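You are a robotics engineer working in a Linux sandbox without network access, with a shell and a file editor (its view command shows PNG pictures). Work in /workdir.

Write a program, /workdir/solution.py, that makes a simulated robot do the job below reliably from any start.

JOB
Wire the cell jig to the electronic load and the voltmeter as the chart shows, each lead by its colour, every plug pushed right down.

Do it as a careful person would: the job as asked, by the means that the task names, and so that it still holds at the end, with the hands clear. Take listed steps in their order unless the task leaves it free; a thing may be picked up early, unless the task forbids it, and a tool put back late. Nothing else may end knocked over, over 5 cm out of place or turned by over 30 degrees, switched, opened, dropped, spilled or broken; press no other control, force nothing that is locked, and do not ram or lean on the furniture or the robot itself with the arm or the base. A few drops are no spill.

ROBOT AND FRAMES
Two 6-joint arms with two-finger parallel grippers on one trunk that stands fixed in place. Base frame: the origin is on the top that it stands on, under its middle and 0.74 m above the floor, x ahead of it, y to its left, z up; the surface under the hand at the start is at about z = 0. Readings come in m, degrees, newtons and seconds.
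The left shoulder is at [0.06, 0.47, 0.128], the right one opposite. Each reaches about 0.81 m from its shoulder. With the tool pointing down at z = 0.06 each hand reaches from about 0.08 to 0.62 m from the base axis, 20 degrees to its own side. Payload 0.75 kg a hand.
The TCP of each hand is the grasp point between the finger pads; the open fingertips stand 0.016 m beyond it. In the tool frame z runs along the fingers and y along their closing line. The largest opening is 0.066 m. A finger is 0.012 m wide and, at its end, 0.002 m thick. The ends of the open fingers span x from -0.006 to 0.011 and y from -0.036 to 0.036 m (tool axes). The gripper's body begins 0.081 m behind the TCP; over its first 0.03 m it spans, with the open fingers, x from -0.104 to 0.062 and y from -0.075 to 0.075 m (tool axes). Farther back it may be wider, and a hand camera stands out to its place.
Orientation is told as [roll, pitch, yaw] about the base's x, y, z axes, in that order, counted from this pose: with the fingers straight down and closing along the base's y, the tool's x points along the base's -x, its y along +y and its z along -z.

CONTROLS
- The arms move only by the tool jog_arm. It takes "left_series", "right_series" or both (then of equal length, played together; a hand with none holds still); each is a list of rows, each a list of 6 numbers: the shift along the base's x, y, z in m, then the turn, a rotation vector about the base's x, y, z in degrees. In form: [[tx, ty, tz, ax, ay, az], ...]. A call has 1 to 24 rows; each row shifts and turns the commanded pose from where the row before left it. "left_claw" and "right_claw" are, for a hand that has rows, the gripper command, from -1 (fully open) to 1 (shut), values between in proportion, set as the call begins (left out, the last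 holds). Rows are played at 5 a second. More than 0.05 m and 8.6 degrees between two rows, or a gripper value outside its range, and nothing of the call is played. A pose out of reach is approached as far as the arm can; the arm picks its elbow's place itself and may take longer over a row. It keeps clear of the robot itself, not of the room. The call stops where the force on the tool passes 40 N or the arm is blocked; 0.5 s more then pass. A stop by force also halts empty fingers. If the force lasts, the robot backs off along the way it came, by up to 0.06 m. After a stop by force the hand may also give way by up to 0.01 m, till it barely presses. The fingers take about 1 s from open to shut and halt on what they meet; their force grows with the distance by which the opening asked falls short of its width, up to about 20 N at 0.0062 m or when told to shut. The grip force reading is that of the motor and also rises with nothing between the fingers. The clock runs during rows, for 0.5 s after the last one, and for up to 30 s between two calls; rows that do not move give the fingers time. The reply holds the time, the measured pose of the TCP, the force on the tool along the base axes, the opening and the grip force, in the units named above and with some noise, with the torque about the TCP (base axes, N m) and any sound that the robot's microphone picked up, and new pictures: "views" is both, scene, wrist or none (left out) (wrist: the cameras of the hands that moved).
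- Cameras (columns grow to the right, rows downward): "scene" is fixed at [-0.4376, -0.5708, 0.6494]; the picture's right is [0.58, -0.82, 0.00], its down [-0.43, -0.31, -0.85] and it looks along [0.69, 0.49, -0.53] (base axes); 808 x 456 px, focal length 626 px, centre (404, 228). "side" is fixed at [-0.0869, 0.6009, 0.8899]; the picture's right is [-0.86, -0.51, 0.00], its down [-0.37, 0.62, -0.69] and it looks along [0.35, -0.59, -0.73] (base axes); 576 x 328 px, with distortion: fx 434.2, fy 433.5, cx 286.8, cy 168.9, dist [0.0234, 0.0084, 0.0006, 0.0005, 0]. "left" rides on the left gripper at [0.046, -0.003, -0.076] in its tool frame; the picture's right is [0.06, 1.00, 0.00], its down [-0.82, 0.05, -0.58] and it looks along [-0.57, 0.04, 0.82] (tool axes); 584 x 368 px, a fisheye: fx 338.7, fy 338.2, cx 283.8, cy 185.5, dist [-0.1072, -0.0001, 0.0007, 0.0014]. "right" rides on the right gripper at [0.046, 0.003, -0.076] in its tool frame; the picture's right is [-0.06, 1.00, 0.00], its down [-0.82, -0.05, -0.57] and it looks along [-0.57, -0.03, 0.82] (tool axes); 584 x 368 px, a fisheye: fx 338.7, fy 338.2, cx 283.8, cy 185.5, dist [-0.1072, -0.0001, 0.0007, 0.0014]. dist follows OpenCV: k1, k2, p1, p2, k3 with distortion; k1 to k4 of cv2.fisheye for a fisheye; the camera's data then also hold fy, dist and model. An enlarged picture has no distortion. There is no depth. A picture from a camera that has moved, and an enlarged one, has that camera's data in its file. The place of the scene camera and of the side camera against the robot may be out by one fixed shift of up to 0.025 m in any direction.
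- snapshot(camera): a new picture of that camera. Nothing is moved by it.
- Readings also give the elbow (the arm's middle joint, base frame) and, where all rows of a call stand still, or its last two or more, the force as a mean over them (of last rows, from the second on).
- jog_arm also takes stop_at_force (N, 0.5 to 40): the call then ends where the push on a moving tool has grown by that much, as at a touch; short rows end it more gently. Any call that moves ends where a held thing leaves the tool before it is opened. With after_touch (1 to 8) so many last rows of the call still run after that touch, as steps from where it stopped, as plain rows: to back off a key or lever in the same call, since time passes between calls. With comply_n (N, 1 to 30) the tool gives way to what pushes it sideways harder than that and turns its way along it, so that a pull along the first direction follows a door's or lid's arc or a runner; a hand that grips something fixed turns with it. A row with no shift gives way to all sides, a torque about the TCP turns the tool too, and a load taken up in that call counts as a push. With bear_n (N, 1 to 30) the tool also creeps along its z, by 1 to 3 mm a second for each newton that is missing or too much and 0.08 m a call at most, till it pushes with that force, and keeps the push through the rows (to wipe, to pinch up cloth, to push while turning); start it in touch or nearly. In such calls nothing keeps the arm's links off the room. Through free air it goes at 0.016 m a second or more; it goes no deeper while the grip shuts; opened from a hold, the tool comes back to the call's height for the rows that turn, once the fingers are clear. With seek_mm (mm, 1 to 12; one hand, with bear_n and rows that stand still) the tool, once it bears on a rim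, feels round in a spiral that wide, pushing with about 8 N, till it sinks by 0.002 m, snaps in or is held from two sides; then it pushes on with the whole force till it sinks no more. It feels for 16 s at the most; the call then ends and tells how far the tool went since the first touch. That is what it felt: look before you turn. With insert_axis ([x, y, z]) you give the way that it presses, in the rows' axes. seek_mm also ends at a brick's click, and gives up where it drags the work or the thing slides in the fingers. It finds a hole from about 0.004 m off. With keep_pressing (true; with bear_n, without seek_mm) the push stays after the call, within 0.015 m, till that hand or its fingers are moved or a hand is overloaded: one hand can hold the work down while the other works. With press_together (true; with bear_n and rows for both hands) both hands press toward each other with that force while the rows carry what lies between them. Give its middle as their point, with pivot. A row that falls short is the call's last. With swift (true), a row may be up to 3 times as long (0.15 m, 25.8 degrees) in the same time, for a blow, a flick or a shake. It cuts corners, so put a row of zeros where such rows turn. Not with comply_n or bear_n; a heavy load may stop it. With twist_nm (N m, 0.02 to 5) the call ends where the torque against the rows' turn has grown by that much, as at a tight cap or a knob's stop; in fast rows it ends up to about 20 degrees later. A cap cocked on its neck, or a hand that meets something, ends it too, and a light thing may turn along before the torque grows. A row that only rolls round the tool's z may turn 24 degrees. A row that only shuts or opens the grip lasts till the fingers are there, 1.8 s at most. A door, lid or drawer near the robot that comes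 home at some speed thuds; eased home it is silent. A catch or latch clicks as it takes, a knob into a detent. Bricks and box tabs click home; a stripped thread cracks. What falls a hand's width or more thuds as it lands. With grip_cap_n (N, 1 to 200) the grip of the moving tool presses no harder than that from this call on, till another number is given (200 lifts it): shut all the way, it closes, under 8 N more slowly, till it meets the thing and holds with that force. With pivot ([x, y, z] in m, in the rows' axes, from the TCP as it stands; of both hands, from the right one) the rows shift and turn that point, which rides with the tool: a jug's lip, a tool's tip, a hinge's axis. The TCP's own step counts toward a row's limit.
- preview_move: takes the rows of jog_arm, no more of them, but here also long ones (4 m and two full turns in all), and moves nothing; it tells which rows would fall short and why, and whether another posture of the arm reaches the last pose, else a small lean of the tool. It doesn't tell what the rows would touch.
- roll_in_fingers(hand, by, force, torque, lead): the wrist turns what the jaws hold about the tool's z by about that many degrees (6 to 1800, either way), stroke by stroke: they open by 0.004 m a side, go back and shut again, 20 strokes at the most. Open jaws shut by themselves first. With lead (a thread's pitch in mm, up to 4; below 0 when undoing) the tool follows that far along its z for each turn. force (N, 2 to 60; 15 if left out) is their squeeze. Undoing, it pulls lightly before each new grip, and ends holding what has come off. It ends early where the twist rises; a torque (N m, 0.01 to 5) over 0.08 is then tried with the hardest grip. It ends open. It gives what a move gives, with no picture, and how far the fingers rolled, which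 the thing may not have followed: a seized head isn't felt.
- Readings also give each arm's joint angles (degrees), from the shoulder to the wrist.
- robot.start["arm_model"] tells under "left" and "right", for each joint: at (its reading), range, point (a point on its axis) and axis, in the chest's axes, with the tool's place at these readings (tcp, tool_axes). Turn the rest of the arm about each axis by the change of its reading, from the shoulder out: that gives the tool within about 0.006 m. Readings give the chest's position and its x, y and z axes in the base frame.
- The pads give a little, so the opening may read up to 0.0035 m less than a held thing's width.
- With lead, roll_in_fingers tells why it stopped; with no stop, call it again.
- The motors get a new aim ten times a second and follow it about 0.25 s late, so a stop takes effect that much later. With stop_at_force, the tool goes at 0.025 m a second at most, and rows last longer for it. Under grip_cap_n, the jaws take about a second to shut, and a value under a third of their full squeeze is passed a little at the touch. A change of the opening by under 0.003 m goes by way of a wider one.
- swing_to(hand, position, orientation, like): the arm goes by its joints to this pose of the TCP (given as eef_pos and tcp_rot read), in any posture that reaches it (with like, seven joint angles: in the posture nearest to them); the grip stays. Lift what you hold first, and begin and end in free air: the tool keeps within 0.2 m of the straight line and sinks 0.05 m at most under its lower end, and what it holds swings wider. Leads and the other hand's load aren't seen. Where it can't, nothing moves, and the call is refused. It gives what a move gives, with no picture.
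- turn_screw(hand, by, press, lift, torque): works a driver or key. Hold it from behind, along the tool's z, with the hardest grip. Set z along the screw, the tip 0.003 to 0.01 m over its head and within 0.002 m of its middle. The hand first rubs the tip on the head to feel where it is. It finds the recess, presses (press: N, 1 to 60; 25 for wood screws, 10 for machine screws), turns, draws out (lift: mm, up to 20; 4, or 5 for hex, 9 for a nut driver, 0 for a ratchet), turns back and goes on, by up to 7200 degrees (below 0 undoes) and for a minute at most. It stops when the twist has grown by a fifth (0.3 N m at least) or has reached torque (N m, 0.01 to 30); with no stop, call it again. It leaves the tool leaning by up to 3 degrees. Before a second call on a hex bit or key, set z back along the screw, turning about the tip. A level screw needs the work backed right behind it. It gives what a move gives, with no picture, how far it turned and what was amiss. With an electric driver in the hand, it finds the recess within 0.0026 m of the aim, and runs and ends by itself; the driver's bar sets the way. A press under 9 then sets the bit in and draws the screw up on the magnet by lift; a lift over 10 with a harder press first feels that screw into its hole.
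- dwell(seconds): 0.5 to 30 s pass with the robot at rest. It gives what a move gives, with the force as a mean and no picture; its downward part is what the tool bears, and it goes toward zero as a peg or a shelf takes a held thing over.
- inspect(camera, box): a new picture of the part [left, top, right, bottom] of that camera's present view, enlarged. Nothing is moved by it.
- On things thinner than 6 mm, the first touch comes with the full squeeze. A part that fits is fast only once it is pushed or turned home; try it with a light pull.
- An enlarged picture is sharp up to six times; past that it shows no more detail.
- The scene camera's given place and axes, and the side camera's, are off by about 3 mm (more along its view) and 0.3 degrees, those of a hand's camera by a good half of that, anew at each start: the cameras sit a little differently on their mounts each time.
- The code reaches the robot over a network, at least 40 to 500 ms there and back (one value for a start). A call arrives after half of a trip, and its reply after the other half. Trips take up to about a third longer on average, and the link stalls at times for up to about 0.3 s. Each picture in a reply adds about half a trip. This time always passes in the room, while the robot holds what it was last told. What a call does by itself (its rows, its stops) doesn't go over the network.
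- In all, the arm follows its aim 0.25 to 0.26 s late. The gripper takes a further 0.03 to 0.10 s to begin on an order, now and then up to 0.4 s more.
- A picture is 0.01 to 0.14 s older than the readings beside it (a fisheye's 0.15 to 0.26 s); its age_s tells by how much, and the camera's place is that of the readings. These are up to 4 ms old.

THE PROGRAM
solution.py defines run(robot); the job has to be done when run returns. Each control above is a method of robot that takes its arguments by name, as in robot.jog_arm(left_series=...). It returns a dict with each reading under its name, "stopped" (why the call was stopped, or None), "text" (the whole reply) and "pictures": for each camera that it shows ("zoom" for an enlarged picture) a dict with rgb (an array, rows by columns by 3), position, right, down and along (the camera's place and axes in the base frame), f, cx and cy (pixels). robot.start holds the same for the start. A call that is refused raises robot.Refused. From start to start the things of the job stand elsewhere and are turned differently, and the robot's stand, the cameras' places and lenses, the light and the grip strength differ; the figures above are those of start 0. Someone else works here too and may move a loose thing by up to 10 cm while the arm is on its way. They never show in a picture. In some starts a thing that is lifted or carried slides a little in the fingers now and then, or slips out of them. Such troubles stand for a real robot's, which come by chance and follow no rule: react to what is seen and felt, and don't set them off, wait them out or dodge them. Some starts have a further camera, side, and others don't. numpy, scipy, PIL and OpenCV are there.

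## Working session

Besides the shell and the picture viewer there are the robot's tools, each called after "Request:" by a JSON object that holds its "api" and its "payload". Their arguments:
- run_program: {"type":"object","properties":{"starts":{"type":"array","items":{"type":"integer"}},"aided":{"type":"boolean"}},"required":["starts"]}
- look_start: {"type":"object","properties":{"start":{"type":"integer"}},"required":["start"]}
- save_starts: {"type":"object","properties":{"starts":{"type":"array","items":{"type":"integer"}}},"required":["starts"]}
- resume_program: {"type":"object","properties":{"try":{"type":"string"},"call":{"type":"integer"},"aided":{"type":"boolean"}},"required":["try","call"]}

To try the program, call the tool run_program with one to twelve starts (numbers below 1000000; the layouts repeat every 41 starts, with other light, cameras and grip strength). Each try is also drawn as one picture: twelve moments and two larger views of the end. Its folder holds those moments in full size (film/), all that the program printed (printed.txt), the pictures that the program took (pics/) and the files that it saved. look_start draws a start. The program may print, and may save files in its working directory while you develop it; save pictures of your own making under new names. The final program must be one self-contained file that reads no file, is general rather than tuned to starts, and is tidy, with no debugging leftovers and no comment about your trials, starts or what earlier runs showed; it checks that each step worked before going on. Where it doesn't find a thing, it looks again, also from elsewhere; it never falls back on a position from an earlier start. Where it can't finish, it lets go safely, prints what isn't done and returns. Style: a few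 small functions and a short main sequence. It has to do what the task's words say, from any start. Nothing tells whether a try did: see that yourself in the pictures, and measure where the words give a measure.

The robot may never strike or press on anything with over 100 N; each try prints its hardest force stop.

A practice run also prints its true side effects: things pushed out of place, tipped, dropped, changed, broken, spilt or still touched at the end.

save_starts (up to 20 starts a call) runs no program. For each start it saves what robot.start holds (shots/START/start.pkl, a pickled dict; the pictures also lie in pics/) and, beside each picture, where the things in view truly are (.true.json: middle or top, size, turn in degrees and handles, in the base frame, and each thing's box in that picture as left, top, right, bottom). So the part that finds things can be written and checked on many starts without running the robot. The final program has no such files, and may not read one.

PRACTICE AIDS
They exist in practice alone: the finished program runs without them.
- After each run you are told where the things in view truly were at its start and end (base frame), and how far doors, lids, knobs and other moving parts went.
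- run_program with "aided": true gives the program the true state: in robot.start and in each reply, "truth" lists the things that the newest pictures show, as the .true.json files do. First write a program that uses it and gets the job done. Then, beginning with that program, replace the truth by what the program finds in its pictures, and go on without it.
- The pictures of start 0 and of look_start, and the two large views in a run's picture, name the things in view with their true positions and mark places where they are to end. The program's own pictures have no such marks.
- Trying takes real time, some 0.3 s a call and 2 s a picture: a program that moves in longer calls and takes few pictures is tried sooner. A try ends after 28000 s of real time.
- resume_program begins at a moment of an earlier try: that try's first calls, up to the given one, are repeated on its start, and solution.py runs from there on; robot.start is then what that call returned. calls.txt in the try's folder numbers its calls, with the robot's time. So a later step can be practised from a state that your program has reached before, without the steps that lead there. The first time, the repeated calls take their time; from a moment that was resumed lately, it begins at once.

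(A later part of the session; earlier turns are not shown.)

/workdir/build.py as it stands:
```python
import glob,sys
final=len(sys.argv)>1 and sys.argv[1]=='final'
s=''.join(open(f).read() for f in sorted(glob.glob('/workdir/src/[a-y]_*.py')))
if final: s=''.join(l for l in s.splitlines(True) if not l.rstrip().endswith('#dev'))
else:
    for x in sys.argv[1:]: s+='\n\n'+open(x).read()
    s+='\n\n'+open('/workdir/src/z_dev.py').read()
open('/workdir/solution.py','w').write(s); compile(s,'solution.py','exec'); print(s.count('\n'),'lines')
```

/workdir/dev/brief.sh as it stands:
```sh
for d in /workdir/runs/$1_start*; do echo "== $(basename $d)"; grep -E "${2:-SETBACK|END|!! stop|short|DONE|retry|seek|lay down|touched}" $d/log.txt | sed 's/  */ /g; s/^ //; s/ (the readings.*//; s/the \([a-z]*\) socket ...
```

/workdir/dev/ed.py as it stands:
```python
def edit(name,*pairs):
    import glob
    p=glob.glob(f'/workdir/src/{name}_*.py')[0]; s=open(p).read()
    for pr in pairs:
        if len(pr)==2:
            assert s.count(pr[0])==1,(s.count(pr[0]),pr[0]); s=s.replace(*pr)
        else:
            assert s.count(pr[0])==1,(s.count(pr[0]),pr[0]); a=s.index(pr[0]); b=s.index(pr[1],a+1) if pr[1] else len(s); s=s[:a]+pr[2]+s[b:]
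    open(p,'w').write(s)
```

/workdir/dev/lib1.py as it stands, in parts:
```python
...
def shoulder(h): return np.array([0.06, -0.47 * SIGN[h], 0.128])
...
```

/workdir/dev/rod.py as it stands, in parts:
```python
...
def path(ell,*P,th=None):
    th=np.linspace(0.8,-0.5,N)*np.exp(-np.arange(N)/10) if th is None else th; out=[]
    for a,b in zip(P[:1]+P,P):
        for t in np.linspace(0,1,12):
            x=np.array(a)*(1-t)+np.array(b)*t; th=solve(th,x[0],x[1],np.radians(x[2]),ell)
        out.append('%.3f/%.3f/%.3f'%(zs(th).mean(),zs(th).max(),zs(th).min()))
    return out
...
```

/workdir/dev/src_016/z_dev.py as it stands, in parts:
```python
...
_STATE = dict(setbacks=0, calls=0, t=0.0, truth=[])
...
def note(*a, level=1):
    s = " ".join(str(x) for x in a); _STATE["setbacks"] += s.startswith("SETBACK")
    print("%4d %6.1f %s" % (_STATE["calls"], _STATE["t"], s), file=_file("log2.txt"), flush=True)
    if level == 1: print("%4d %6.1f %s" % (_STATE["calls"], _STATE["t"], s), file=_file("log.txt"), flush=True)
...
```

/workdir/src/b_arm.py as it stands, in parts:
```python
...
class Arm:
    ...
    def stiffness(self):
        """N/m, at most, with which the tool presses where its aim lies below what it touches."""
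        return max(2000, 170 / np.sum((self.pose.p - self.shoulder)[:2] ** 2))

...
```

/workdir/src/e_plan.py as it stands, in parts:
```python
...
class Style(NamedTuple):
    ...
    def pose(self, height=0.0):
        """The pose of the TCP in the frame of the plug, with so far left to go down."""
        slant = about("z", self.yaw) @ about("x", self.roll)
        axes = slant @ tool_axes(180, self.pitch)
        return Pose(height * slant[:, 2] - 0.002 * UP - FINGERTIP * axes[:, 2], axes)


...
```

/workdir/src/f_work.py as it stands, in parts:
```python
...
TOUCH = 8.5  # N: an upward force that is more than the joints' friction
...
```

View /workdir/dev/v/a.png

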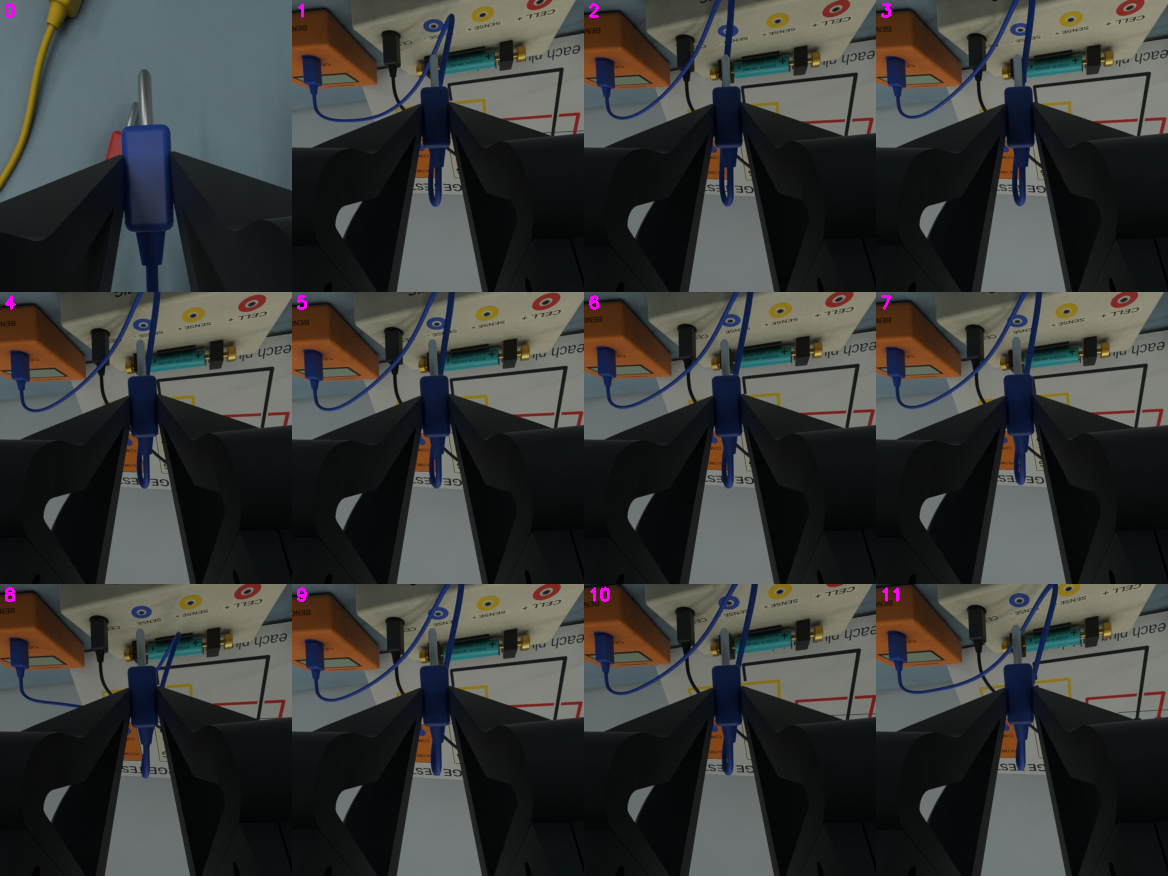

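```bash
cd /workdir && cat > /tmp/e.py <<'E'
import sys; sys.path.insert(0,'/workdir/dev')
from ed import edit
edit('b',("max(2000, 170 /","max(STIFFNESS, 300 /"),("FULL_OPENING = 0.066\n","FULL_OPENING = 0.066\nSTIFFNESS = 2000  # N/m with which a slanting tool follows its aim\n"),
('"""N/m, at most, with which the tool presses where its aim lies below what it touches."""','"""N/m with which a tool that points down follows its aim: most near the shoulder."""'))
edit('f',("np.clip(TOUCH - self.arm.force[2], -6, 6) / self.arm.stiffness()","np.clip(TOUCH - self.arm.force[2], -6, 6) / STIFFNESS"),("spare / arm.stiffness()","spare / STIFFNESS"),
("np.arange(0.045, -0.03, -min(0.006, 20 / arm.stiffness()))","np.arange(0.03, -0.03, -min(0.006, 15 / arm.stiffness()))"),
("min(0.009, 20 / arm.stiffness())","min(0.009, 25 / arm.stiffness())"),
('''order = ["black", "blue"] + (["yellow", "red"] if bench.boxes[1].pose.p[1] < 0 else ["red", "yellow"])''','''order = ["yellow", "blue", "red", "black"] if bench.boxes[1].pose.p[1] < 0 else ["red", "yellow", "blue", "black"]'''),
('note("DONE", socket)','note("DONE", socket); note("lead", true_lead(colour))'))
edit('z',("class _Spy:",'''def true_lead(colour): return [(t["centre"], t["top_z"]) for t in _STATE["truth"] if t["name"] == colour + " test lead"]
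class _Spy:'''))
E
python /tmp/e.py && python build.py
```

```text
1278 lines
```

Request:
{"api": "run_program", "payload": {"starts": [2052,1025,1063,2065,2051,2053,2057,2059,2054,2055,2056,2061], "aided": true}}

```text
start 2052: the program ran to its end; ended at 622 s after 447 calls; force stops 0; side effects: none; picture: runs/029_start2052/film.png
truly, at the start (base frame, m): red test lead middle [0.212, -0.176, 0.003]; red banana plug middle [0.215, 0.047, 0.007], turned -98.0 degrees; red banana plug middle [0.21, -0.4, 0.007], turned -99.0 degrees; black test lead middle [0.285, -0.12, 0.003]; black banana plug middle [0.285, 0.104, 0.007], turned -104.0 degrees; black banana plug middle [0.285, -0.343, 0.007], turned -105.0 degrees; yellow test lead middle [0.132, -0.089, 0.003]; yellow banana plug middle [0.167, 0.132, 0.007], turned -106.0 degrees; yellow banana plug middle [0.098, -0.31, 0.007], turned -107.0 degrees; blue test lead middle [0.243, -0.168, 0.003]; blue banana plug middle [0.246, 0.055, 0.007], turned -98.0 degrees; blue banana plug middle [0.24, -0.392, 0.007], turned -99.0 degrees; electronic load middle [0.391, 0.096, 0.023], turned -88.0 degrees; bench voltmeter middle [0.384, -0.325, 0.02], turned -102.0 degrees; cell test jig middle [0.392, -0.125, 0.029], turned -90.0 degrees; wiring chart middle [0.574, -0.125, 0.133], turned -90.0 degrees
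truly, at the end (base frame, m): red test lead middle [0.417, 0.024, 0.096]; red banana plug middle [0.348, 0.119, 0.058], turned 175.0 degrees; red banana plug middle [0.35, -0.058, 0.046], turned -12.0 degrees; black test lead middle [0.381, -0.06, 0.146]; black banana plug middle [0.35, 0.069, 0.058], turned -179.0 degrees; black banana plug middle [0.349, -0.19, 0.046], turned -1.0 degrees; yellow test lead middle [0.376, -0.235, 0.144]; yellow banana plug middle [0.349, -0.102, 0.046], turned 168.0 degrees; yellow banana plug middle [0.338, -0.34, 0.052], turned -21.0 degrees; blue test lead middle [0.417, -0.208, 0.097]; blue banana plug middle [0.349, -0.145, 0.046], turned -167.0 degrees; blue banana plug middle [0.348, -0.291, 0.052], turned -12.0 degrees; green terminal plug middle [0.275, 0.333, 0.019], turned -90.0 degrees; silver knob middle [0.21, 0.373, 0.014], turned 90.0 degrees; cell sensing card middle [0.333, 0.333, 0.026], turned -90.0 degrees; yellow blade fuse middle [0.275, 0.413, 0.018], turned -90.0 degrees

start 1025: the program ran to its end; ended at 706 s after 433 calls; force stops 0; side effects: none; picture: runs/029_start1025/film.png
truly, at the start (base frame, m): red test lead middle [0.198, -0.003, 0.004]; red banana plug middle [0.243, 0.216, 0.007], turned -69.0 degrees; red banana plug middle [0.14, -0.218, 0.007], turned 117.0 degrees; black test lead middle [0.235, -0.12, 0.003]; black banana plug middle [0.235, 0.103, 0.007], turned -178.0 degrees; black banana plug middle [0.235, -0.344, 0.007], turned -119.0 degrees; yellow test lead middle [0.126, -0.009, 0.003]; yellow banana plug middle [0.167, 0.21, 0.007], turned -108.0 degrees; yellow banana plug middle [0.085, -0.229, 0.007], turned -109.0 degrees; blue test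 lead middle [0.178, -0.166, 0.003]; blue banana plug middle [0.194, 0.043, 0.007], turned 154.0 degrees; blue banana plug middle [0.166, -0.379, 0.007], turned 152.0 degrees; electronic load middle [0.333, 0.071, 0.023], turned -87.0 degrees; cell test jig middle [0.342, -0.125, 0.029], turned -90.0 degrees; wiring chart middle [0.533, -0.087, 0.133], turned -90.0 degrees; bench voltmeter middle [0.342, -0.34, 0.02], turned -90.0 degrees
truly, at the end (base frame, m): red test lead middle [0.358, 0.006, 0.095]; red banana plug middle [0.289, 0.093, 0.058], turned -176.0 degrees; red banana plug middle [0.3, -0.059, 0.046], turned -29.0 degrees; black test lead middle [0.3, -0.078, 0.086]; black banana plug middle [0.292, 0.043, 0.058], turned -177.0 degrees; black banana plug middle [0.3, -0.191, 0.046], turned -13.0 degrees; yellow test lead middle [0.316, -0.237, 0.148]; yellow banana plug middle [0.3, -0.103, 0.046], turned 159.0 degrees; yellow banana plug middle [0.3, -0.365, 0.052], turned -38.0 degrees; blue test lead middle [0.287, -0.185, 0.061]; blue banana plug middle [0.3, -0.147, 0.046], turned 176.0 degrees; blue banana plug middle [0.3, -0.315, 0.052], turned -30.0 degrees; cell sensing card middle [0.283, 0.333, 0.026], turned -90.0 degrees; green terminal plug middle [0.225, 0.333, 0.019], turned -90.0 degrees; yellow blade fuse middle [0.225, 0.413, 0.018], turned -90.0 degrees; silver knob middle [0.16, 0.373, 0.014], turned 90.0 degrees

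start 1063: the program ran to its end; ended at 810 s after 549 calls; force stops 0; side effects: none; picture: runs/029_start1063/film.png
truly, at the start (base frame, m): red test lead middle [0.193, -0.051, 0.003]; red banana plug middle [0.166, 0.17, 0.007], turned -81.0 degrees; red banana plug middle [0.23, -0.272, 0.007], turned -135.0 degrees; black test lead middle [0.283, -0.142, 0.003]; black banana plug middle [0.284, 0.082, 0.007], turned -98.0 degrees; black banana plug middle [0.282, -0.365, 0.007], turned -99.0 degrees; yellow test lead middle [0.165, -0.05, 0.004]; yellow banana plug middle [0.218, 0.165, 0.007], turned -9.0 degrees; yellow banana plug middle [0.142, -0.269, 0.007], turned 175.0 degrees; blue test lead middle [0.216, -0.198, 0.003]; blue banana plug middle [0.236, 0.025, 0.007], turned -119.0 degrees; blue banana plug middle [0.197, -0.42, 0.007], turned -127.0 degrees; electronic load middle [0.38, 0.096, 0.023], turned -92.0 degrees; cell test jig middle [0.392, -0.125, 0.029], turned -90.0 degrees; bench voltmeter middle [0.377, -0.344, 0.02], turned -86.0 degrees; wiring chart middle [0.576, -0.132, 0.133], turned -90.0 degrees
truly, at the end (base frame, m): red test lead middle [0.297, -0.03, 0.061]; red banana plug middle [0.339, 0.122, 0.058], turned 174.0 degrees; red banana plug middle [0.164, -0.088, 0.014], turned 84.0 degrees; black test lead middle [0.345, -0.084, 0.066]; black banana plug middle [0.337, 0.072, 0.058], turned 179.0 degrees; black banana plug middle [0.35, -0.191, 0.048], turned -2.0 degrees; yellow test lead middle [0.367, -0.242, 0.143]; yellow banana plug middle [0.35, -0.103, 0.046], turned 175.0 degrees; yellow banana plug middle [0.337, -0.372, 0.052], turned -32.0 degrees; blue test lead middle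 [0.333, -0.189, 0.067]; blue banana plug middle [0.35, -0.146, 0.048], turned -176.0 degrees; blue banana plug middle [0.334, -0.322, 0.052], turned -17.0 degrees; green terminal plug middle [0.275, 0.333, 0.019], turned -90.0 degrees; silver knob middle [0.21, 0.373, 0.014], turned 90.0 degrees; cell sensing card middle [0.333, 0.333, 0.026], turned -90.0 degrees; yellow blade fuse middle [0.275, 0.413, 0.018], turned -90.0 degrees
Not done: the red socket of the jig has no plug pushed right down.

start 2065: the program ran to its end; ended at 694 s after 478 calls; force stops 0; side effects: none; picture: runs/029_start2065/film.png
truly, at the start (base frame, m): red test lead middle [0.135, 0.137, 0.003]; red banana plug middle [0.123, 0.36, 0.007], turned -89.0 degrees; red banana plug middle [0.134, -0.087, 0.007], turned -104.0 degrees; black test lead middle [0.244, 0.097, 0.003]; black banana plug middle [0.236, 0.32, 0.007], turned -95.0 degrees; black banana plug middle [0.252, -0.127, 0.007], turned -96.0 degrees; yellow test lead middle [0.078, 0.059, 0.003]; yellow banana plug middle [0.066, 0.282, 0.007], turned -94.0 degrees; yellow banana plug middle [0.089, -0.165, 0.007], turned -95.0 degrees; blue test lead middle [0.164, 0.043, 0.003]; blue banana plug middle [0.175, 0.266, 0.007], turned -100.0 degrees; blue banana plug middle [0.153, -0.18, 0.007], turned -100.0 degrees; bench voltmeter middle [0.343, -0.129, 0.02], turned -92.0 degrees; electronic load middle [0.329, 0.275, 0.023], turned -93.0 degrees; cell test jig middle [0.342, 0.075, 0.029], turned -90.0 degrees; cell sensing card middle [0.345, 0.533, 0.026], turned 90.0 degrees
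truly, at the end (base frame, m): red test lead middle [0.344, 0.232, 0.141]; red banana plug middle [0.289, 0.302, 0.058], turned -165.0 degrees; red banana plug middle [0.294, 0.136, 0.046], turned 20.0 degrees; black test lead middle [0.299, 0.128, 0.086]; black banana plug middle [0.286, 0.252, 0.058], turned 179.0 degrees; black banana plug middle [0.3, 0.005, 0.046], turned 18.0 degrees; yellow test lead middle [0.331, -0.041, 0.142]; yellow banana plug middle [0.296, 0.092, 0.046], turned -165.0 degrees; yellow banana plug middle [0.3, -0.153, 0.052], turned -3.0 degrees; blue test lead middle [0.362, -0.017, 0.127]; blue banana plug middle [0.298, 0.048, 0.046], turned -155.0 degrees; blue banana plug middle [0.302, -0.103, 0.052], turned -3.0 degrees; electronic load middle [0.329, 0.275, 0.023], turned -93.0 degrees; cell sensing card middle [0.283, 0.533, 0.026], turned -90.0 degrees; green terminal plug middle [0.225, 0.533, 0.019], turned -90.0 degrees; cell sensing card middle [0.345, 0.533, 0.026], turned 90.0 degrees

start 2051: the program ran to its end; ended at 617 s after 455 calls; force stops 0; side effects: none; picture: runs/029_start2051/film.png
truly, at the start (base frame, m): red test lead middle [0.257, -0.024, 0.003]; red banana plug middle [0.254, 0.2, 0.007], turned -97.0 degrees; red banana plug middle [0.26, -0.247, 0.007], turned -98.0 degrees; black test lead middle [0.306, -0.119, 0.003]; black banana plug middle [0.322, 0.099, 0.011], turned -133.0 degrees; black banana plug middle [0.314, -0.34, 0.007], turned 161.0 degrees; yellow test lead middle [0.181, -0.034, 0.003]; yellow banana plug middle [0.203, 0.188, 0.007], turned -103.0 degrees; yellow banana plug middle [0.159, -0.257, 0.007], turned -104.0 degrees; blue test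 lead middle [0.318, -0.042, 0.004]; blue banana plug middle [0.317, 0.181, 0.007], turned -89.0 degrees; blue banana plug middle [0.327, -0.264, 0.007], turned 115.0 degrees; electronic load middle [0.44, 0.2, 0.023], turned -95.0 degrees; cell test jig middle [0.442, -0.025, 0.029], turned -90.0 degrees; bench voltmeter middle [0.428, -0.233, 0.02], turned -88.0 degrees; wiring chart middle [0.631, -0.007, 0.133], turned -90.0 degrees
truly, at the end (base frame, m): red test lead middle [0.444, 0.134, 0.151]; red banana plug middle [0.401, 0.228, 0.058], turned -174.0 degrees; red banana plug middle [0.4, 0.041, 0.046], turned -2.0 degrees; black test lead middle [0.39, 0.04, 0.052]; black banana plug middle [0.396, 0.179, 0.058], turned -180.0 degrees; black banana plug middle [0.401, -0.091, 0.046], turned 15.0 degrees; yellow test lead middle [0.421, -0.143, 0.143]; yellow banana plug middle [0.4, -0.003, 0.046], turned -179.0 degrees; yellow banana plug middle [0.387, -0.26, 0.052], turned 0.0 degrees; blue test lead middle [0.385, -0.095, 0.054]; blue banana plug middle [0.401, -0.047, 0.048], turned -172.0 degrees; blue banana plug middle [0.385, -0.21, 0.052], turned 1.0 degrees; green terminal plug middle [0.325, 0.433, 0.019], turned -90.0 degrees; silver knob middle [0.26, 0.473, 0.014], turned 90.0 degrees; cell sensing card middle [0.383, 0.433, 0.026], turned -90.0 degrees; yellow blade fuse middle [0.325, 0.513, 0.018], turned -90.0 degrees

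start 2053: the program ran to its end; ended at 612 s after 481 calls; force stops 0; side effects: none; picture: runs/029_start2053/film.png
truly, at the start (base frame, m): red test lead middle [0.175, 0.109, 0.003]; red banana plug middle [0.173, 0.332, 0.007], turned -97.0 degrees; red banana plug middle [0.177, -0.115, 0.007], turned -98.0 degrees; black test lead middle [0.293, 0.046, 0.003]; black banana plug middle [0.292, 0.269, 0.007], turned -97.0 degrees; black banana plug middle [0.295, -0.178, 0.007], turned -98.0 degrees; yellow test lead middle [0.157, -0.057, 0.003]; yellow banana plug middle [0.141, 0.165, 0.007], turned -93.0 degrees; yellow banana plug middle [0.173, -0.28, 0.007], turned -94.0 degrees; blue test lead middle [0.243, 0.081, 0.003]; blue banana plug middle [0.235, 0.304, 0.007], turned -95.0 degrees; blue banana plug middle [0.251, -0.143, 0.007], turned -96.0 degrees; bench voltmeter middle [0.39, -0.171, 0.02], turned -91.0 degrees; electronic load middle [0.392, 0.226, 0.023], turned -87.0 degrees; cell test jig middle [0.392, 0.025, 0.029], turned -90.0 degrees; wiring chart middle [0.577, 0.067, 0.133], turned -90.0 degrees
truly, at the end (base frame, m): red test lead middle [0.397, 0.176, 0.151]; red banana plug middle [0.348, 0.248, 0.058], turned -174.0 degrees; red banana plug middle [0.35, 0.091, 0.046], turned 1.0 degrees; black test lead middle [0.351, 0.093, 0.085]; black banana plug middle [0.351, 0.198, 0.058], turned -174.0 degrees; black banana plug middle [0.35, -0.041, 0.046], turned 15.0 degrees; yellow test lead middle [0.388, -0.086, 0.138]; yellow banana plug middle [0.35, 0.047, 0.046], turned -165.0 degrees; yellow banana plug middle [0.348, -0.196, 0.052], turned -4.0 degrees; blue test lead middle [0.407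, -0.041, 0.093]; blue banana plug middle [0.35, 0.003, 0.046], turned -74.0 degrees; blue banana plug middle [0.349, -0.146, 0.052], turned -5.0 degrees; green terminal plug middle [0.275, 0.483, 0.019], turned -90.0 degrees; cell sensing card middle [0.333, 0.483, 0.026], turned -90.0 degrees; silver knob middle [0.21, 0.523, 0.014], turned 90.0 degrees; electronic load middle [0.392, 0.226, 0.023], turned -87.0 degrees

start 2057: the program ran to its end; ended at 626 s after 411 calls; force stops 0; side effects: none; picture: runs/029_start2057/film.png
truly, at the start (base frame, m): red test lead middle [0.148, -0.065, 0.003]; red banana plug middle [0.149, 0.158, 0.007], turned -98.0 degrees; red banana plug middle [0.147, -0.289, 0.007], turned -99.0 degrees; black test lead middle [0.23, -0.081, 0.003]; black banana plug middle [0.227, 0.142, 0.007], turned -89.0 degrees; black banana plug middle [0.228, -0.305, 0.007], turned -87.0 degrees; yellow test lead middle [0.125, 0.011, 0.003]; yellow banana plug middle [0.137, 0.234, 0.007], turned -101.0 degrees; yellow banana plug middle [0.112, -0.212, 0.007], turned -102.0 degrees; blue test lead middle [0.213, -0.157, 0.003]; blue banana plug middle [0.21, 0.066, 0.007], turned -92.0 degrees; blue banana plug middle [0.219, -0.381, 0.007], turned -96.0 degrees; electronic load middle [0.327, 0.125, 0.023], turned -86.0 degrees; cell test jig middle [0.342, -0.075, 0.029], turned -90.0 degrees; wiring chart middle [0.519, -0.089, 0.133], turned -90.0 degrees; bench voltmeter middle [0.338, -0.283, 0.02], turned -94.0 degrees
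truly, at the end (base frame, m): red test lead middle [0.295, 0.059, 0.052]; red banana plug middle [0.283, 0.147, 0.058], turned -180.0 degrees; red banana plug middle [0.3, -0.009, 0.046], turned -20.0 degrees; black test lead middle [0.292, -0.034, 0.074]; black banana plug middle [0.286, 0.097, 0.058], turned -179.0 degrees; black banana plug middle [0.3, -0.141, 0.046], turned 0.0 degrees; yellow test lead middle [0.325, -0.185, 0.146]; yellow banana plug middle [0.3, -0.053, 0.046], turned -179.0 degrees; yellow banana plug middle [0.294, -0.304, 0.052], turned -14.0 degrees; blue test lead middle [0.366, -0.17, 0.12]; blue banana plug middle [0.3, -0.097, 0.046], turned 177.0 degrees; blue banana plug middle [0.298, -0.255, 0.052], turned -10.0 degrees; cell sensing card middle [0.283, 0.383, 0.026], turned -90.0 degrees; green terminal plug middle [0.225, 0.383, 0.019], turned -90.0 degrees; cell sensing card middle [0.345, 0.383, 0.026], turned 90.0 degrees; silver knob middle [0.16, 0.423, 0.014], turned 90.0 degrees

start 2059: the program ran to its end; ended at 664 s after 438 calls; force stops 0; side effects: none; picture: runs/029_start2059/film.png
truly, at the start (base frame, m): red test lead middle [0.166, 0.096, 0.003]; red banana plug middle [0.167, 0.32, 0.007], turned -98.0 degrees; red banana plug middle [0.165, -0.127, 0.007], turned -99.0 degrees; black test lead middle [0.234, 0.02, 0.003]; black banana plug middle [0.253, 0.242, 0.007], turned -126.0 degrees; black banana plug middle [0.232, -0.203, 0.007], turned -103.0 degrees; yellow test lead middle [0.106, 0.03, 0.003]; yellow banana plug middle [0.115, 0.253, 0.007], turned -99.0 degrees; yellow banana plug middle [0.098, -0.194, 0.007], turned -101.0 degrees; blue test lead middle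 [0.215, 0.137, 0.003]; blue banana plug middle [0.234, 0.36, 0.007], turned -106.0 degrees; blue banana plug middle [0.197, -0.086, 0.007], turned -105.0 degrees; electronic load middle [0.33, 0.242, 0.023], turned -93.0 degrees; bench voltmeter middle [0.34, -0.167, 0.02], turned -96.0 degrees; cell test jig middle [0.342, 0.025, 0.029], turned -90.0 degrees; wiring chart middle [0.532, 0.053, 0.133], turned -90.0 degrees
truly, at the end (base frame, m): red test lead middle [0.355, 0.178, 0.132]; red banana plug middle [0.291, 0.267, 0.058], turned -167.0 degrees; red banana plug middle [0.3, 0.091, 0.046], turned 2.0 degrees; black test lead middle [0.331, 0.096, 0.13]; black banana plug middle [0.29, 0.217, 0.058], turned -79.0 degrees; black banana plug middle [0.3, -0.041, 0.046], turned 1.0 degrees; yellow test lead middle [0.334, -0.08, 0.144]; yellow banana plug middle [0.3, 0.047, 0.046], turned -164.0 degrees; yellow banana plug middle [0.296, -0.187, 0.052], turned -9.0 degrees; blue test lead middle [0.364, -0.063, 0.122]; blue banana plug middle [0.3, 0.003, 0.046], turned -165.0 degrees; blue banana plug middle [0.301, -0.138, 0.052], turned -8.0 degrees; electronic load middle [0.332, 0.241, 0.023], turned -91.0 degrees; cell sensing card middle [0.283, 0.483, 0.026], turned -90.0 degrees; green terminal plug middle [0.225, 0.483, 0.019], turned -90.0 degrees; cell sensing card middle [0.345, 0.483, 0.026], turned 90.0 degrees

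start 2054: the program ran to its end; ended at 587 s after 414 calls; force stops 0; side effects: none; picture: runs/029_start2054/film.png
truly, at the start (base frame, m): red test lead middle [0.14, 0.026, 0.003]; red banana plug middle [0.2, 0.24, 0.007], turned -122.0 degrees; red banana plug middle [0.062, -0.183, 0.007], turned -129.0 degrees; black test lead middle [0.235, -0.086, 0.003]; black banana plug middle [0.227, 0.137, 0.007], turned -95.0 degrees; black banana plug middle [0.243, -0.309, 0.007], turned -96.0 degrees; yellow test lead middle [0.071, -0.115, 0.003]; yellow banana plug middle [0.022, 0.103, 0.007], turned -81.0 degrees; yellow banana plug middle [0.119, -0.333, 0.007], turned -86.0 degrees; blue test lead middle [0.183, -0.138, 0.003]; blue banana plug middle [0.174, 0.085, 0.007], turned -95.0 degrees; blue banana plug middle [0.193, -0.361, 0.007], turned -94.0 degrees; cell test jig middle [0.342, -0.075, 0.029], turned -90.0 degrees; electronic load middle [0.335, 0.153, 0.023], turned -88.0 degrees; wiring chart middle [0.524, -0.075, 0.133], turned -90.0 degrees; bench voltmeter middle [0.34, -0.273, 0.02], turned -89.0 degrees
truly, at the end (base frame, m): red test lead middle [0.343, 0.086, 0.148]; red banana plug middle [0.292, 0.176, 0.058], turned 175.0 degrees; red banana plug middle [0.3, -0.009, 0.046], turned 8.0 degrees; black test lead middle [0.33, -0.009, 0.138]; black banana plug middle [0.294, 0.126, 0.058], turned -175.0 degrees; black banana plug middle [0.3, -0.141, 0.046], turned 13.0 degrees; yellow test lead middle [0.322, -0.154, 0.14]; yellow banana plug middle [0.3, -0.053, 0.046], turned -88.0 degrees; yellow banana plug middle [0.298, -0.299, 0.052], turned -7.0 degrees; blue test lead middle [0.341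, -0.18, 0.154]; blue banana plug middle [0.3, -0.097, 0.046], turned 171.0 degrees; blue banana plug middle [0.297, -0.249, 0.052], turned -2.0 degrees; cell sensing card middle [0.283, 0.383, 0.026], turned -90.0 degrees; green terminal plug middle [0.225, 0.383, 0.019], turned -90.0 degrees; cell sensing card middle [0.345, 0.383, 0.026], turned 90.0 degrees; silver knob middle [0.16, 0.423, 0.014], turned 90.0 degrees

start 2055: the program ran to its end; ended at 513 s after 414 calls; force stops 0; side effects: none; picture: runs/029_start2055/film.png
truly, at the start (base frame, m): red test lead middle [0.175, 0.17, 0.003]; red banana plug middle [0.179, 0.393, 0.007], turned -98.0 degrees; red banana plug middle [0.172, -0.053, 0.007], turned -98.0 degrees; black test lead middle [0.226, 0.068, 0.004]; black banana plug middle [0.237, 0.29, 0.007], turned -62.0 degrees; black banana plug middle [0.179, -0.15, 0.007], turned 111.0 degrees; yellow test lead middle [0.109, -0.054, 0.003]; yellow banana plug middle [0.068, 0.166, 0.007], turned -87.0 degrees; yellow banana plug middle [0.15, -0.274, 0.007], turned -88.0 degrees; blue test lead middle [0.227, -0.064, 0.003]; blue banana plug middle [0.197, 0.157, 0.007], turned -145.0 degrees; blue banana plug middle [0.261, -0.284, 0.007], turned -158.0 degrees; bench voltmeter middle [0.328, -0.176, 0.02], turned -89.0 degrees; electronic load middle [0.333, 0.247, 0.023], turned -92.0 degrees; cell test jig middle [0.342, 0.025, 0.029], turned -90.0 degrees; wiring chart middle [0.524, 0.025, 0.133], turned -90.0 degrees
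truly, at the end (base frame, m): red test lead middle [0.362, 0.173, 0.097]; red banana plug middle [0.292, 0.274, 0.058], turned -172.0 degrees; red banana plug middle [0.3, 0.091, 0.046], turned 3.0 degrees; black test lead middle [0.328, 0.094, 0.143]; black banana plug middle [0.291, 0.224, 0.058], turned -177.0 degrees; black banana plug middle [0.3, -0.041, 0.046], turned 0.0 degrees; yellow test lead middle [0.327, -0.087, 0.142]; yellow banana plug middle [0.3, 0.047, 0.046], turned -163.0 degrees; yellow banana plug middle [0.287, -0.202, 0.052], turned 1.0 degrees; blue test lead middle [0.289, -0.055, 0.063]; blue banana plug middle [0.3, 0.003, 0.046], turned -167.0 degrees; blue banana plug middle [0.286, -0.152, 0.052], turned -9.0 degrees; cell sensing card middle [0.283, 0.483, 0.026], turned -90.0 degrees; electronic load middle [0.333, 0.247, 0.023], turned -92.0 degrees; green terminal plug middle [0.225, 0.483, 0.019], turned -90.0 degrees; cell sensing card middle [0.345, 0.483, 0.026], turned 90.0 degrees

start 2056: the program ran to its end; ended at 565 s after 434 calls; force stops 0; side effects: none; picture: runs/029_start2056/film.png
truly, at the start (base frame, m): red test lead middle [0.261, 0.17, 0.003]; red banana plug middle [0.284, 0.392, 0.007], turned -103.0 degrees; red banana plug middle [0.238, -0.053, 0.007], turned -103.0 degrees; black test lead middle [0.3, 0.069, 0.003]; black banana plug middle [0.259, 0.287, 0.007], turned 140.0 degrees; black banana plug middle [0.34, -0.15, 0.007], turned 143.0 degrees; yellow test lead middle [0.183, -0.051, 0.003]; yellow banana plug middle [0.224, 0.169, 0.007], turned -108.0 degrees; yellow banana plug middle [0.142, -0.271, 0.007], turned -109.0 degrees; blue test lead middle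 [0.301, -0.026, 0.004]; blue banana plug middle [0.337, 0.187, 0.007], turned 103.0 degrees; blue banana plug middle [0.325, -0.245, 0.007], turned -46.0 degrees; bench voltmeter middle [0.435, -0.197, 0.02], turned -89.0 degrees; electronic load middle [0.445, 0.22, 0.023], turned -91.0 degrees; cell test jig middle [0.442, 0.025, 0.029], turned -90.0 degrees; wiring chart middle [0.627, -0.011, 0.133], turned -90.0 degrees
truly, at the end (base frame, m): red test lead middle [0.363, 0.181, 0.044]; red banana plug middle [0.404, 0.246, 0.058], turned 180.0 degrees; red banana plug middle [0.4, 0.091, 0.046], turned 3.0 degrees; black test lead middle [0.405, 0.076, 0.084]; black banana plug middle [0.403, 0.196, 0.058], turned -175.0 degrees; black banana plug middle [0.401, -0.041, 0.046], turned 20.0 degrees; yellow test lead middle [0.417, -0.099, 0.142]; yellow banana plug middle [0.4, 0.047, 0.046], turned -159.0 degrees; yellow banana plug middle [0.394, -0.222, 0.052], turned 5.0 degrees; blue test lead middle [0.464, -0.073, 0.098]; blue banana plug middle [0.4, 0.003, 0.046], turned -164.0 degrees; blue banana plug middle [0.393, -0.172, 0.052], turned 0.0 degrees; green terminal plug middle [0.325, 0.483, 0.019], turned -90.0 degrees; silver knob middle [0.26, 0.523, 0.014], turned 90.0 degrees; cell sensing card middle [0.383, 0.483, 0.026], turned -90.0 degrees; yellow blade fuse middle [0.325, 0.563, 0.018], turned -90.0 degrees

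start 2061: the program ran to its end; ended at 528 s after 422 calls; force stops 0; side effects: none; picture: runs/029_start2061/film.png
truly, at the start (base frame, m): red test lead middle [0.22, -0.089, 0.004]; red banana plug middle [0.255, 0.132, 0.007], turned -122.0 degrees; red banana plug middle [0.175, -0.307, 0.007], turned -55.0 degrees; black test lead middle [0.332, -0.118, 0.003]; black banana plug middle [0.331, 0.105, 0.007], turned -97.0 degrees; black banana plug middle [0.334, -0.342, 0.007], turned -98.0 degrees; yellow test lead middle [0.217, -0.143, 0.003]; yellow banana plug middle [0.203, 0.064, 0.007], turned 157.0 degrees; yellow banana plug middle [0.239, -0.355, 0.007], turned 163.0 degrees; blue test lead middle [0.292, -0.169, 0.003]; blue banana plug middle [0.297, 0.054, 0.007], turned -99.0 degrees; blue banana plug middle [0.287, -0.393, 0.007], turned -100.0 degrees; electronic load middle [0.428, 0.064, 0.023], turned -87.0 degrees; cell test jig middle [0.442, -0.125, 0.029], turned -90.0 degrees; bench voltmeter middle [0.431, -0.32, 0.02], turned -80.0 degrees; wiring chart middle [0.624, -0.125, 0.133], turned -90.0 degrees
truly, at the end (base frame, m): red test lead middle [0.428, 0.014, 0.162]; red banana plug middle [0.385, 0.087, 0.058], turned -178.0 degrees; red banana plug middle [0.4, -0.059, 0.046], turned 1.0 degrees; black test lead middle [0.412, -0.079, 0.082]; black banana plug middle [0.388, 0.037, 0.058], turned -179.0 degrees; black banana plug middle [0.4, -0.191, 0.046], turned 12.0 degrees; yellow test lead middle [0.424, -0.238, 0.098]; yellow banana plug middle [0.4, -0.103, 0.046], turned 171.0 degrees; yellow banana plug middle [0.394, -0.352, 0.052], turned -7.0 degrees; blue test lead middle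 [0.46, -0.241, 0.112]; blue banana plug middle [0.4, -0.147, 0.046], turned -179.0 degrees; blue banana plug middle [0.385, -0.303, 0.052], turned -8.0 degrees; silver knob middle [0.26, 0.373, 0.014], turned 90.0 degrees; green terminal plug middle [0.325, 0.333, 0.019], turned -90.0 degrees; yellow blade fuse middle [0.325, 0.413, 0.018], turned -90.0 degrees; cell sensing card middle [0.383, 0.333, 0.026], turned -90.0 degrees
```

```bash
cd /workdir && ls && sh dev/brief.sh 029 'SETBACK|!! stop|retry|seek|lay down|crossings|DONE|lead' 110
```

```text
build.py
dev
pics
runs
shots
solution.py
src
start0
== 029_start1025
29 crossings {'blue': 3, 'red': 1}
85 DONE yellow jig
85 lead [([0.237, -0.181, 0.055], 0.122)]
128 DONE yellow voltmeter
128 lead [([0.318, -0.238, 0.148], 0.193)]
183 DONE black jig
183 lead [([0.281, -0.087, 0.06], 0.133)]
234 DONE black load
234 lead [([0.299, -0.081, 0.089], 0.134)]
282 DONE red jig
282 lead [([0.283, 0.028, 0.054], 0.12)]
328 DONE red load
328 lead [([0.358, 0.006, 0.095], 0.118)]
383 DONE blue jig
383 lead [([0.221, -0.184, 0.029], 0.096)]
428 DONE blue voltmeter
428 lead [([0.287, -0.185, 0.061], 0.102)]
== 029_start1063
29 crossings {'red': 2}
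79 DONE yellow jig
79 lead [([0.298, -0.209, 0.055], 0.117)]
126 DONE yellow voltmeter
126 lead [([0.368, -0.242, 0.143], 0.185)]
171 DONE blue voltmeter
171 lead [([0.286, -0.185, 0.04], 0.104)]
192 mv r 7 [232.6 -6.8 83.6] trail [-4.3 -7.7 -16.1] F [3. 4.2 2.2] w 0.0 q [ 60 16 105 41 37 123] !! the held
194 SETBACK the right arm did not get where it was sent
243 retry: regrip
254 retry: regrip
266 retry: regrip
277 retry: regrip
294 DONE blue jig
294 lead [([0.35, -0.22, 0.052], 0.103)]
346 DONE black load
346 lead [([0.333, -0.061, 0.059], 0.127)]
402 seek 10 sank ['[-0.0036, -0.0014, -0.0111]']
413 DONE black jig
413 lead [([0.346, -0.084, 0.065], 0.107)]
460 DONE red load
460 lead [([0.35, -0.029, 0.095], 0.142)]
481 retry: the red plug has slipped in the fingers
482 lay down at [160.0 -90.0 6.9] ypr[-130 0.0 0.0]
487 SETBACK could not line the plug up with red jig
497 SETBACK lost sight of the red plug
506 SETBACK lost sight of the red plug
514 SETBACK lost sight of the red plug
521 SETBACK lost sight of the red plug
527 retry: cable [216.2 -85.1 6.9] (100, 180, 0) 12
540 SETBACK no grip on the red cable
548 SETBACK lost sight of the red plug
== 029_start2051
19 crossings {}
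67 DONE yellow jig
67 lead [([0.321, -0.122, 0.043], 0.104)]
113 DONE yellow voltmeter
113 lead [([0.424, -0.143, 0.142], 0.188)]
161 DONE blue voltmeter
161 lead [([0.367, -0.054, 0.043], 0.102)]
206 retry: regrip
223 DONE blue jig
223 lead [([0.386, -0.097, 0.052], 0.099)]
272 DONE red jig
272 lead [([0.392, 0.117, 0.056], 0.121)]
317 DONE red load
317 lead [([0.445, 0.133, 0.151], 0.192)]
344 retry: the black plug has slipped in the fingers
345 lay down at [280.0 -180.0 6.9] ypr[-107 0.0 0.0]
349 SETBACK could not line the plug up with black jig
398 DONE black load
398 lead [([0.372, 0.026, 0.052], 0.109)]
450 DONE black jig
450 lead [([0.391, 0.041, 0.052], 0.105)]
== 029_start2052
19 crossings {}
70 DONE yellow jig
70 lead [([0.269, -0.211, 0.042], 0.105)]
114 DONE yellow voltmeter
114 lead [([0.374, -0.235, 0.145], 0.195)]
166 DONE blue voltmeter
166 lead [([0.329, -0.146, 0.053], 0.107)]
222 DONE blue jig
222 lead [([0.417, -0.207, 0.097], 0.113)]
268 DONE red jig
268 lead [([0.355, 0.002, 0.057], 0.119)]
289 lay down at [130.0 90.0 6.9] ypr[146 0.0 0.0]
338 DONE red load
338 lead [([0.417, 0.023, 0.096], 0.114)]
391 DONE black jig
391 lead [([0.346, -0.074, 0.064], 0.127)]
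442 DONE black load
442 lead [([0.381, -0.061, 0.146], 0.182)]
== 029_start2053
19 crossings {}
72 DONE red jig
72 lead [([0.306, 0.199, 0.054], 0.11)]
117 DONE red load
117 lead [([0.399, 0.176, 0.15], 0.192)]
166 DONE yellow jig
166 lead [([0.306, -0.095, 0.045], 0.104)]
218 DONE yellow voltmeter
218 lead [([0.383, -0.087, 0.142], 0.191)]
239 lay down at [220.0 150.0 6.9] ypr[99 0.0 0.0]
263 lay down at [250.0 -150.0 6.9] ypr[-86 0.0 0.0]
321 DONE blue voltmeter
321 lead [([0.306, -0.005, 0.054], 0.109)]
372 DONE blue jig
372 lead [([0.408, -0.042, 0.092], 0.114)]
430 DONE black jig
430 lead [([0.337, 0.082, 0.058], 0.12)]
476 DONE black load
476 lead [([0.351, 0.093, 0.085], 0.12)]
== 029_start2054
29 crossings {'yellow': 1}
76 DONE blue jig
76 lead [([0.281, -0.209, 0.069], 0.136)]
120 DONE blue voltmeter
120 lead [([0.329, -0.18, 0.161], 0.223)]
165 DONE red jig
165 lead [([0.271, 0.09, 0.059], 0.121)]
206 DONE red load
206 lead [([0.341, 0.085, 0.151], 0.194)]
253 DONE black jig
253 lead [([0.295, -0.034, 0.07], 0.139)]
272 lay down at [160.0 120.0 6.9] ypr[117 0.0 0.0]
315 DONE black load
315 lead [([0.331, -0.009, 0.138], 0.169)]
359 DONE yellow voltmeter
359 lead [([0.221, -0.165, 0.044], 0.104)]
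409 DONE yellow jig
409 lead [([0.323, -0.154, 0.14], 0.174)]
== 029_start2055
19 crossings {'blue': 1}
60 DONE red load
60 lead [([0.269, 0.143, 0.049], 0.119)]
115 DONE red jig
115 lead [([0.362, 0.173, 0.097], 0.122)]
167 DONE yellow jig
167 lead [([0.241, -0.085, 0.05], 0.108)]
211 DONE yellow voltmeter
211 lead [([0.324, -0.087, 0.144], 0.191)]
258 DONE black jig
258 lead [([0.284, 0.093, 0.06], 0.124)]
306 DONE black load
306 lead [([0.325, 0.094, 0.145], 0.182)]
351 DONE blue voltmeter
351 lead [([0.271, -0.029, 0.058], 0.124)]
409 DONE blue jig
409 lead [([0.294, -0.054, 0.066], 0.11)]
== 029_start2056
19 crossings {'black': 1}
76 DONE red jig
76 lead [([0.329, 0.206, 0.033], 0.098)]
117 DONE red load
117 lead [([0.371, 0.187, 0.053], 0.105)]
166 DONE yellow jig
166 lead [([0.328, -0.082, 0.038], 0.101)]
209 DONE yellow voltmeter
209 lead [([0.419, -0.099, 0.142], 0.192)]
266 DONE blue voltmeter
266 lead [([0.372, -0.02, 0.045], 0.105)]
330 DONE blue jig
330 lead [([0.464, -0.074, 0.097], 0.111)]
381 DONE black load
381 lead [([0.371, 0.072, 0.041], 0.112)]
429 DONE black jig
429 lead [([0.406, 0.076, 0.084], 0.13)]
== 029_start2057
29 crossings {}
78 DONE yellow jig
78 lead [([0.266, -0.154, 0.047], 0.114)]
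124 DONE yellow voltmeter
124 lead [([0.328, -0.184, 0.145], 0.189)]
169 DONE blue voltmeter
169 lead [([0.284, -0.124, 0.055], 0.111)]
217 DONE blue jig
217 lead [([0.366, -0.172, 0.12], 0.136)]
265 DONE red jig
265 lead [([0.278, 0.051, 0.036], 0.104)]
311 DONE red load
311 lead [([0.297, 0.057, 0.055], 0.107)]
358 DONE black load
358 lead [([0.274, -0.05, 0.057], 0.121)]
406 DONE black jig
406 lead [([0.292, -0.034, 0.074], 0.117)]
== 029_start2059
19 crossings {}
65 DONE red jig
65 lead [([0.272, 0.176, 0.055], 0.121)]
112 DONE red load
112 lead [([0.352, 0.178, 0.138], 0.163)]
159 DONE yellow jig
159 lead [([0.248, -0.071, 0.041], 0.106)]
207 DONE yellow voltmeter
207 lead [([0.336, -0.079, 0.143], 0.19)]
256 DONE blue jig
256 lead [([0.262, -0.03, 0.052], 0.126)]
309 DONE blue voltmeter
309 lead [([0.363, -0.063, 0.122], 0.136)]
365 DONE black jig
365 lead [([0.289, 0.06, 0.068], 0.146)]
376 retry: cable [288.2 143.5 7.0] (85, 0, 0) 39
388 lay down at [190.0 210.0 6.9] ypr[115 0.0 0.0]
433 DONE black load
433 lead [([0.331, 0.096, 0.13], 0.146)]
== 029_start2061
29 crossings {'yellow': 2}
72 DONE blue jig
72 lead [([0.385, -0.242, 0.053], 0.122)]
119 DONE blue voltmeter
119 lead [([0.44, -0.234, 0.148], 0.195)]
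168 DONE red jig
168 lead [([0.376, 0.03, 0.07], 0.133)]
215 DONE red load
215 lead [([0.43, 0.013, 0.161], 0.217)]
267 DONE black load
267 lead [([0.377, -0.104, 0.063], 0.129)]
314 DONE black jig
314 lead [([0.411, -0.078, 0.083], 0.121)]
372 DONE yellow jig
372 lead [([0.359, -0.23, 0.055], 0.12)]
417 DONE yellow voltmeter
417 lead [([0.425, -0.237, 0.098], 0.125)]
== 029_start2065
27 crossings {}
79 DONE red jig
79 lead [([0.237, 0.225, 0.052], 0.111)]
88 retry: cable [146.1 287.6 7.0] (100, 0, 0) 29
110 lay down at [130.0 330.0 6.9] ypr[114 0.0 0.0]
151 DONE red load
151 lead [([0.346, 0.232, 0.14], 0.17)]
202 DONE yellow jig
202 lead [([0.236, -0.028, 0.043], 0.106)]
246 DONE yellow voltmeter
246 lead [([0.33, -0.039, 0.144], 0.192)]
267 lay down at [190.0 150.0 6.9] ypr[84 0.0 0.0]
321 DONE blue voltmeter
321 lead [([0.288, 0.015, 0.063], 0.123)]
365 DONE blue jig
365 lead [([0.359, -0.018, 0.131], 0.158)]
419 DONE black load
419 lead [([0.273, 0.11, 0.056], 0.122)]
473 DONE black jig
473 lead [([0.299, 0.129, 0.086], 0.126)]
```

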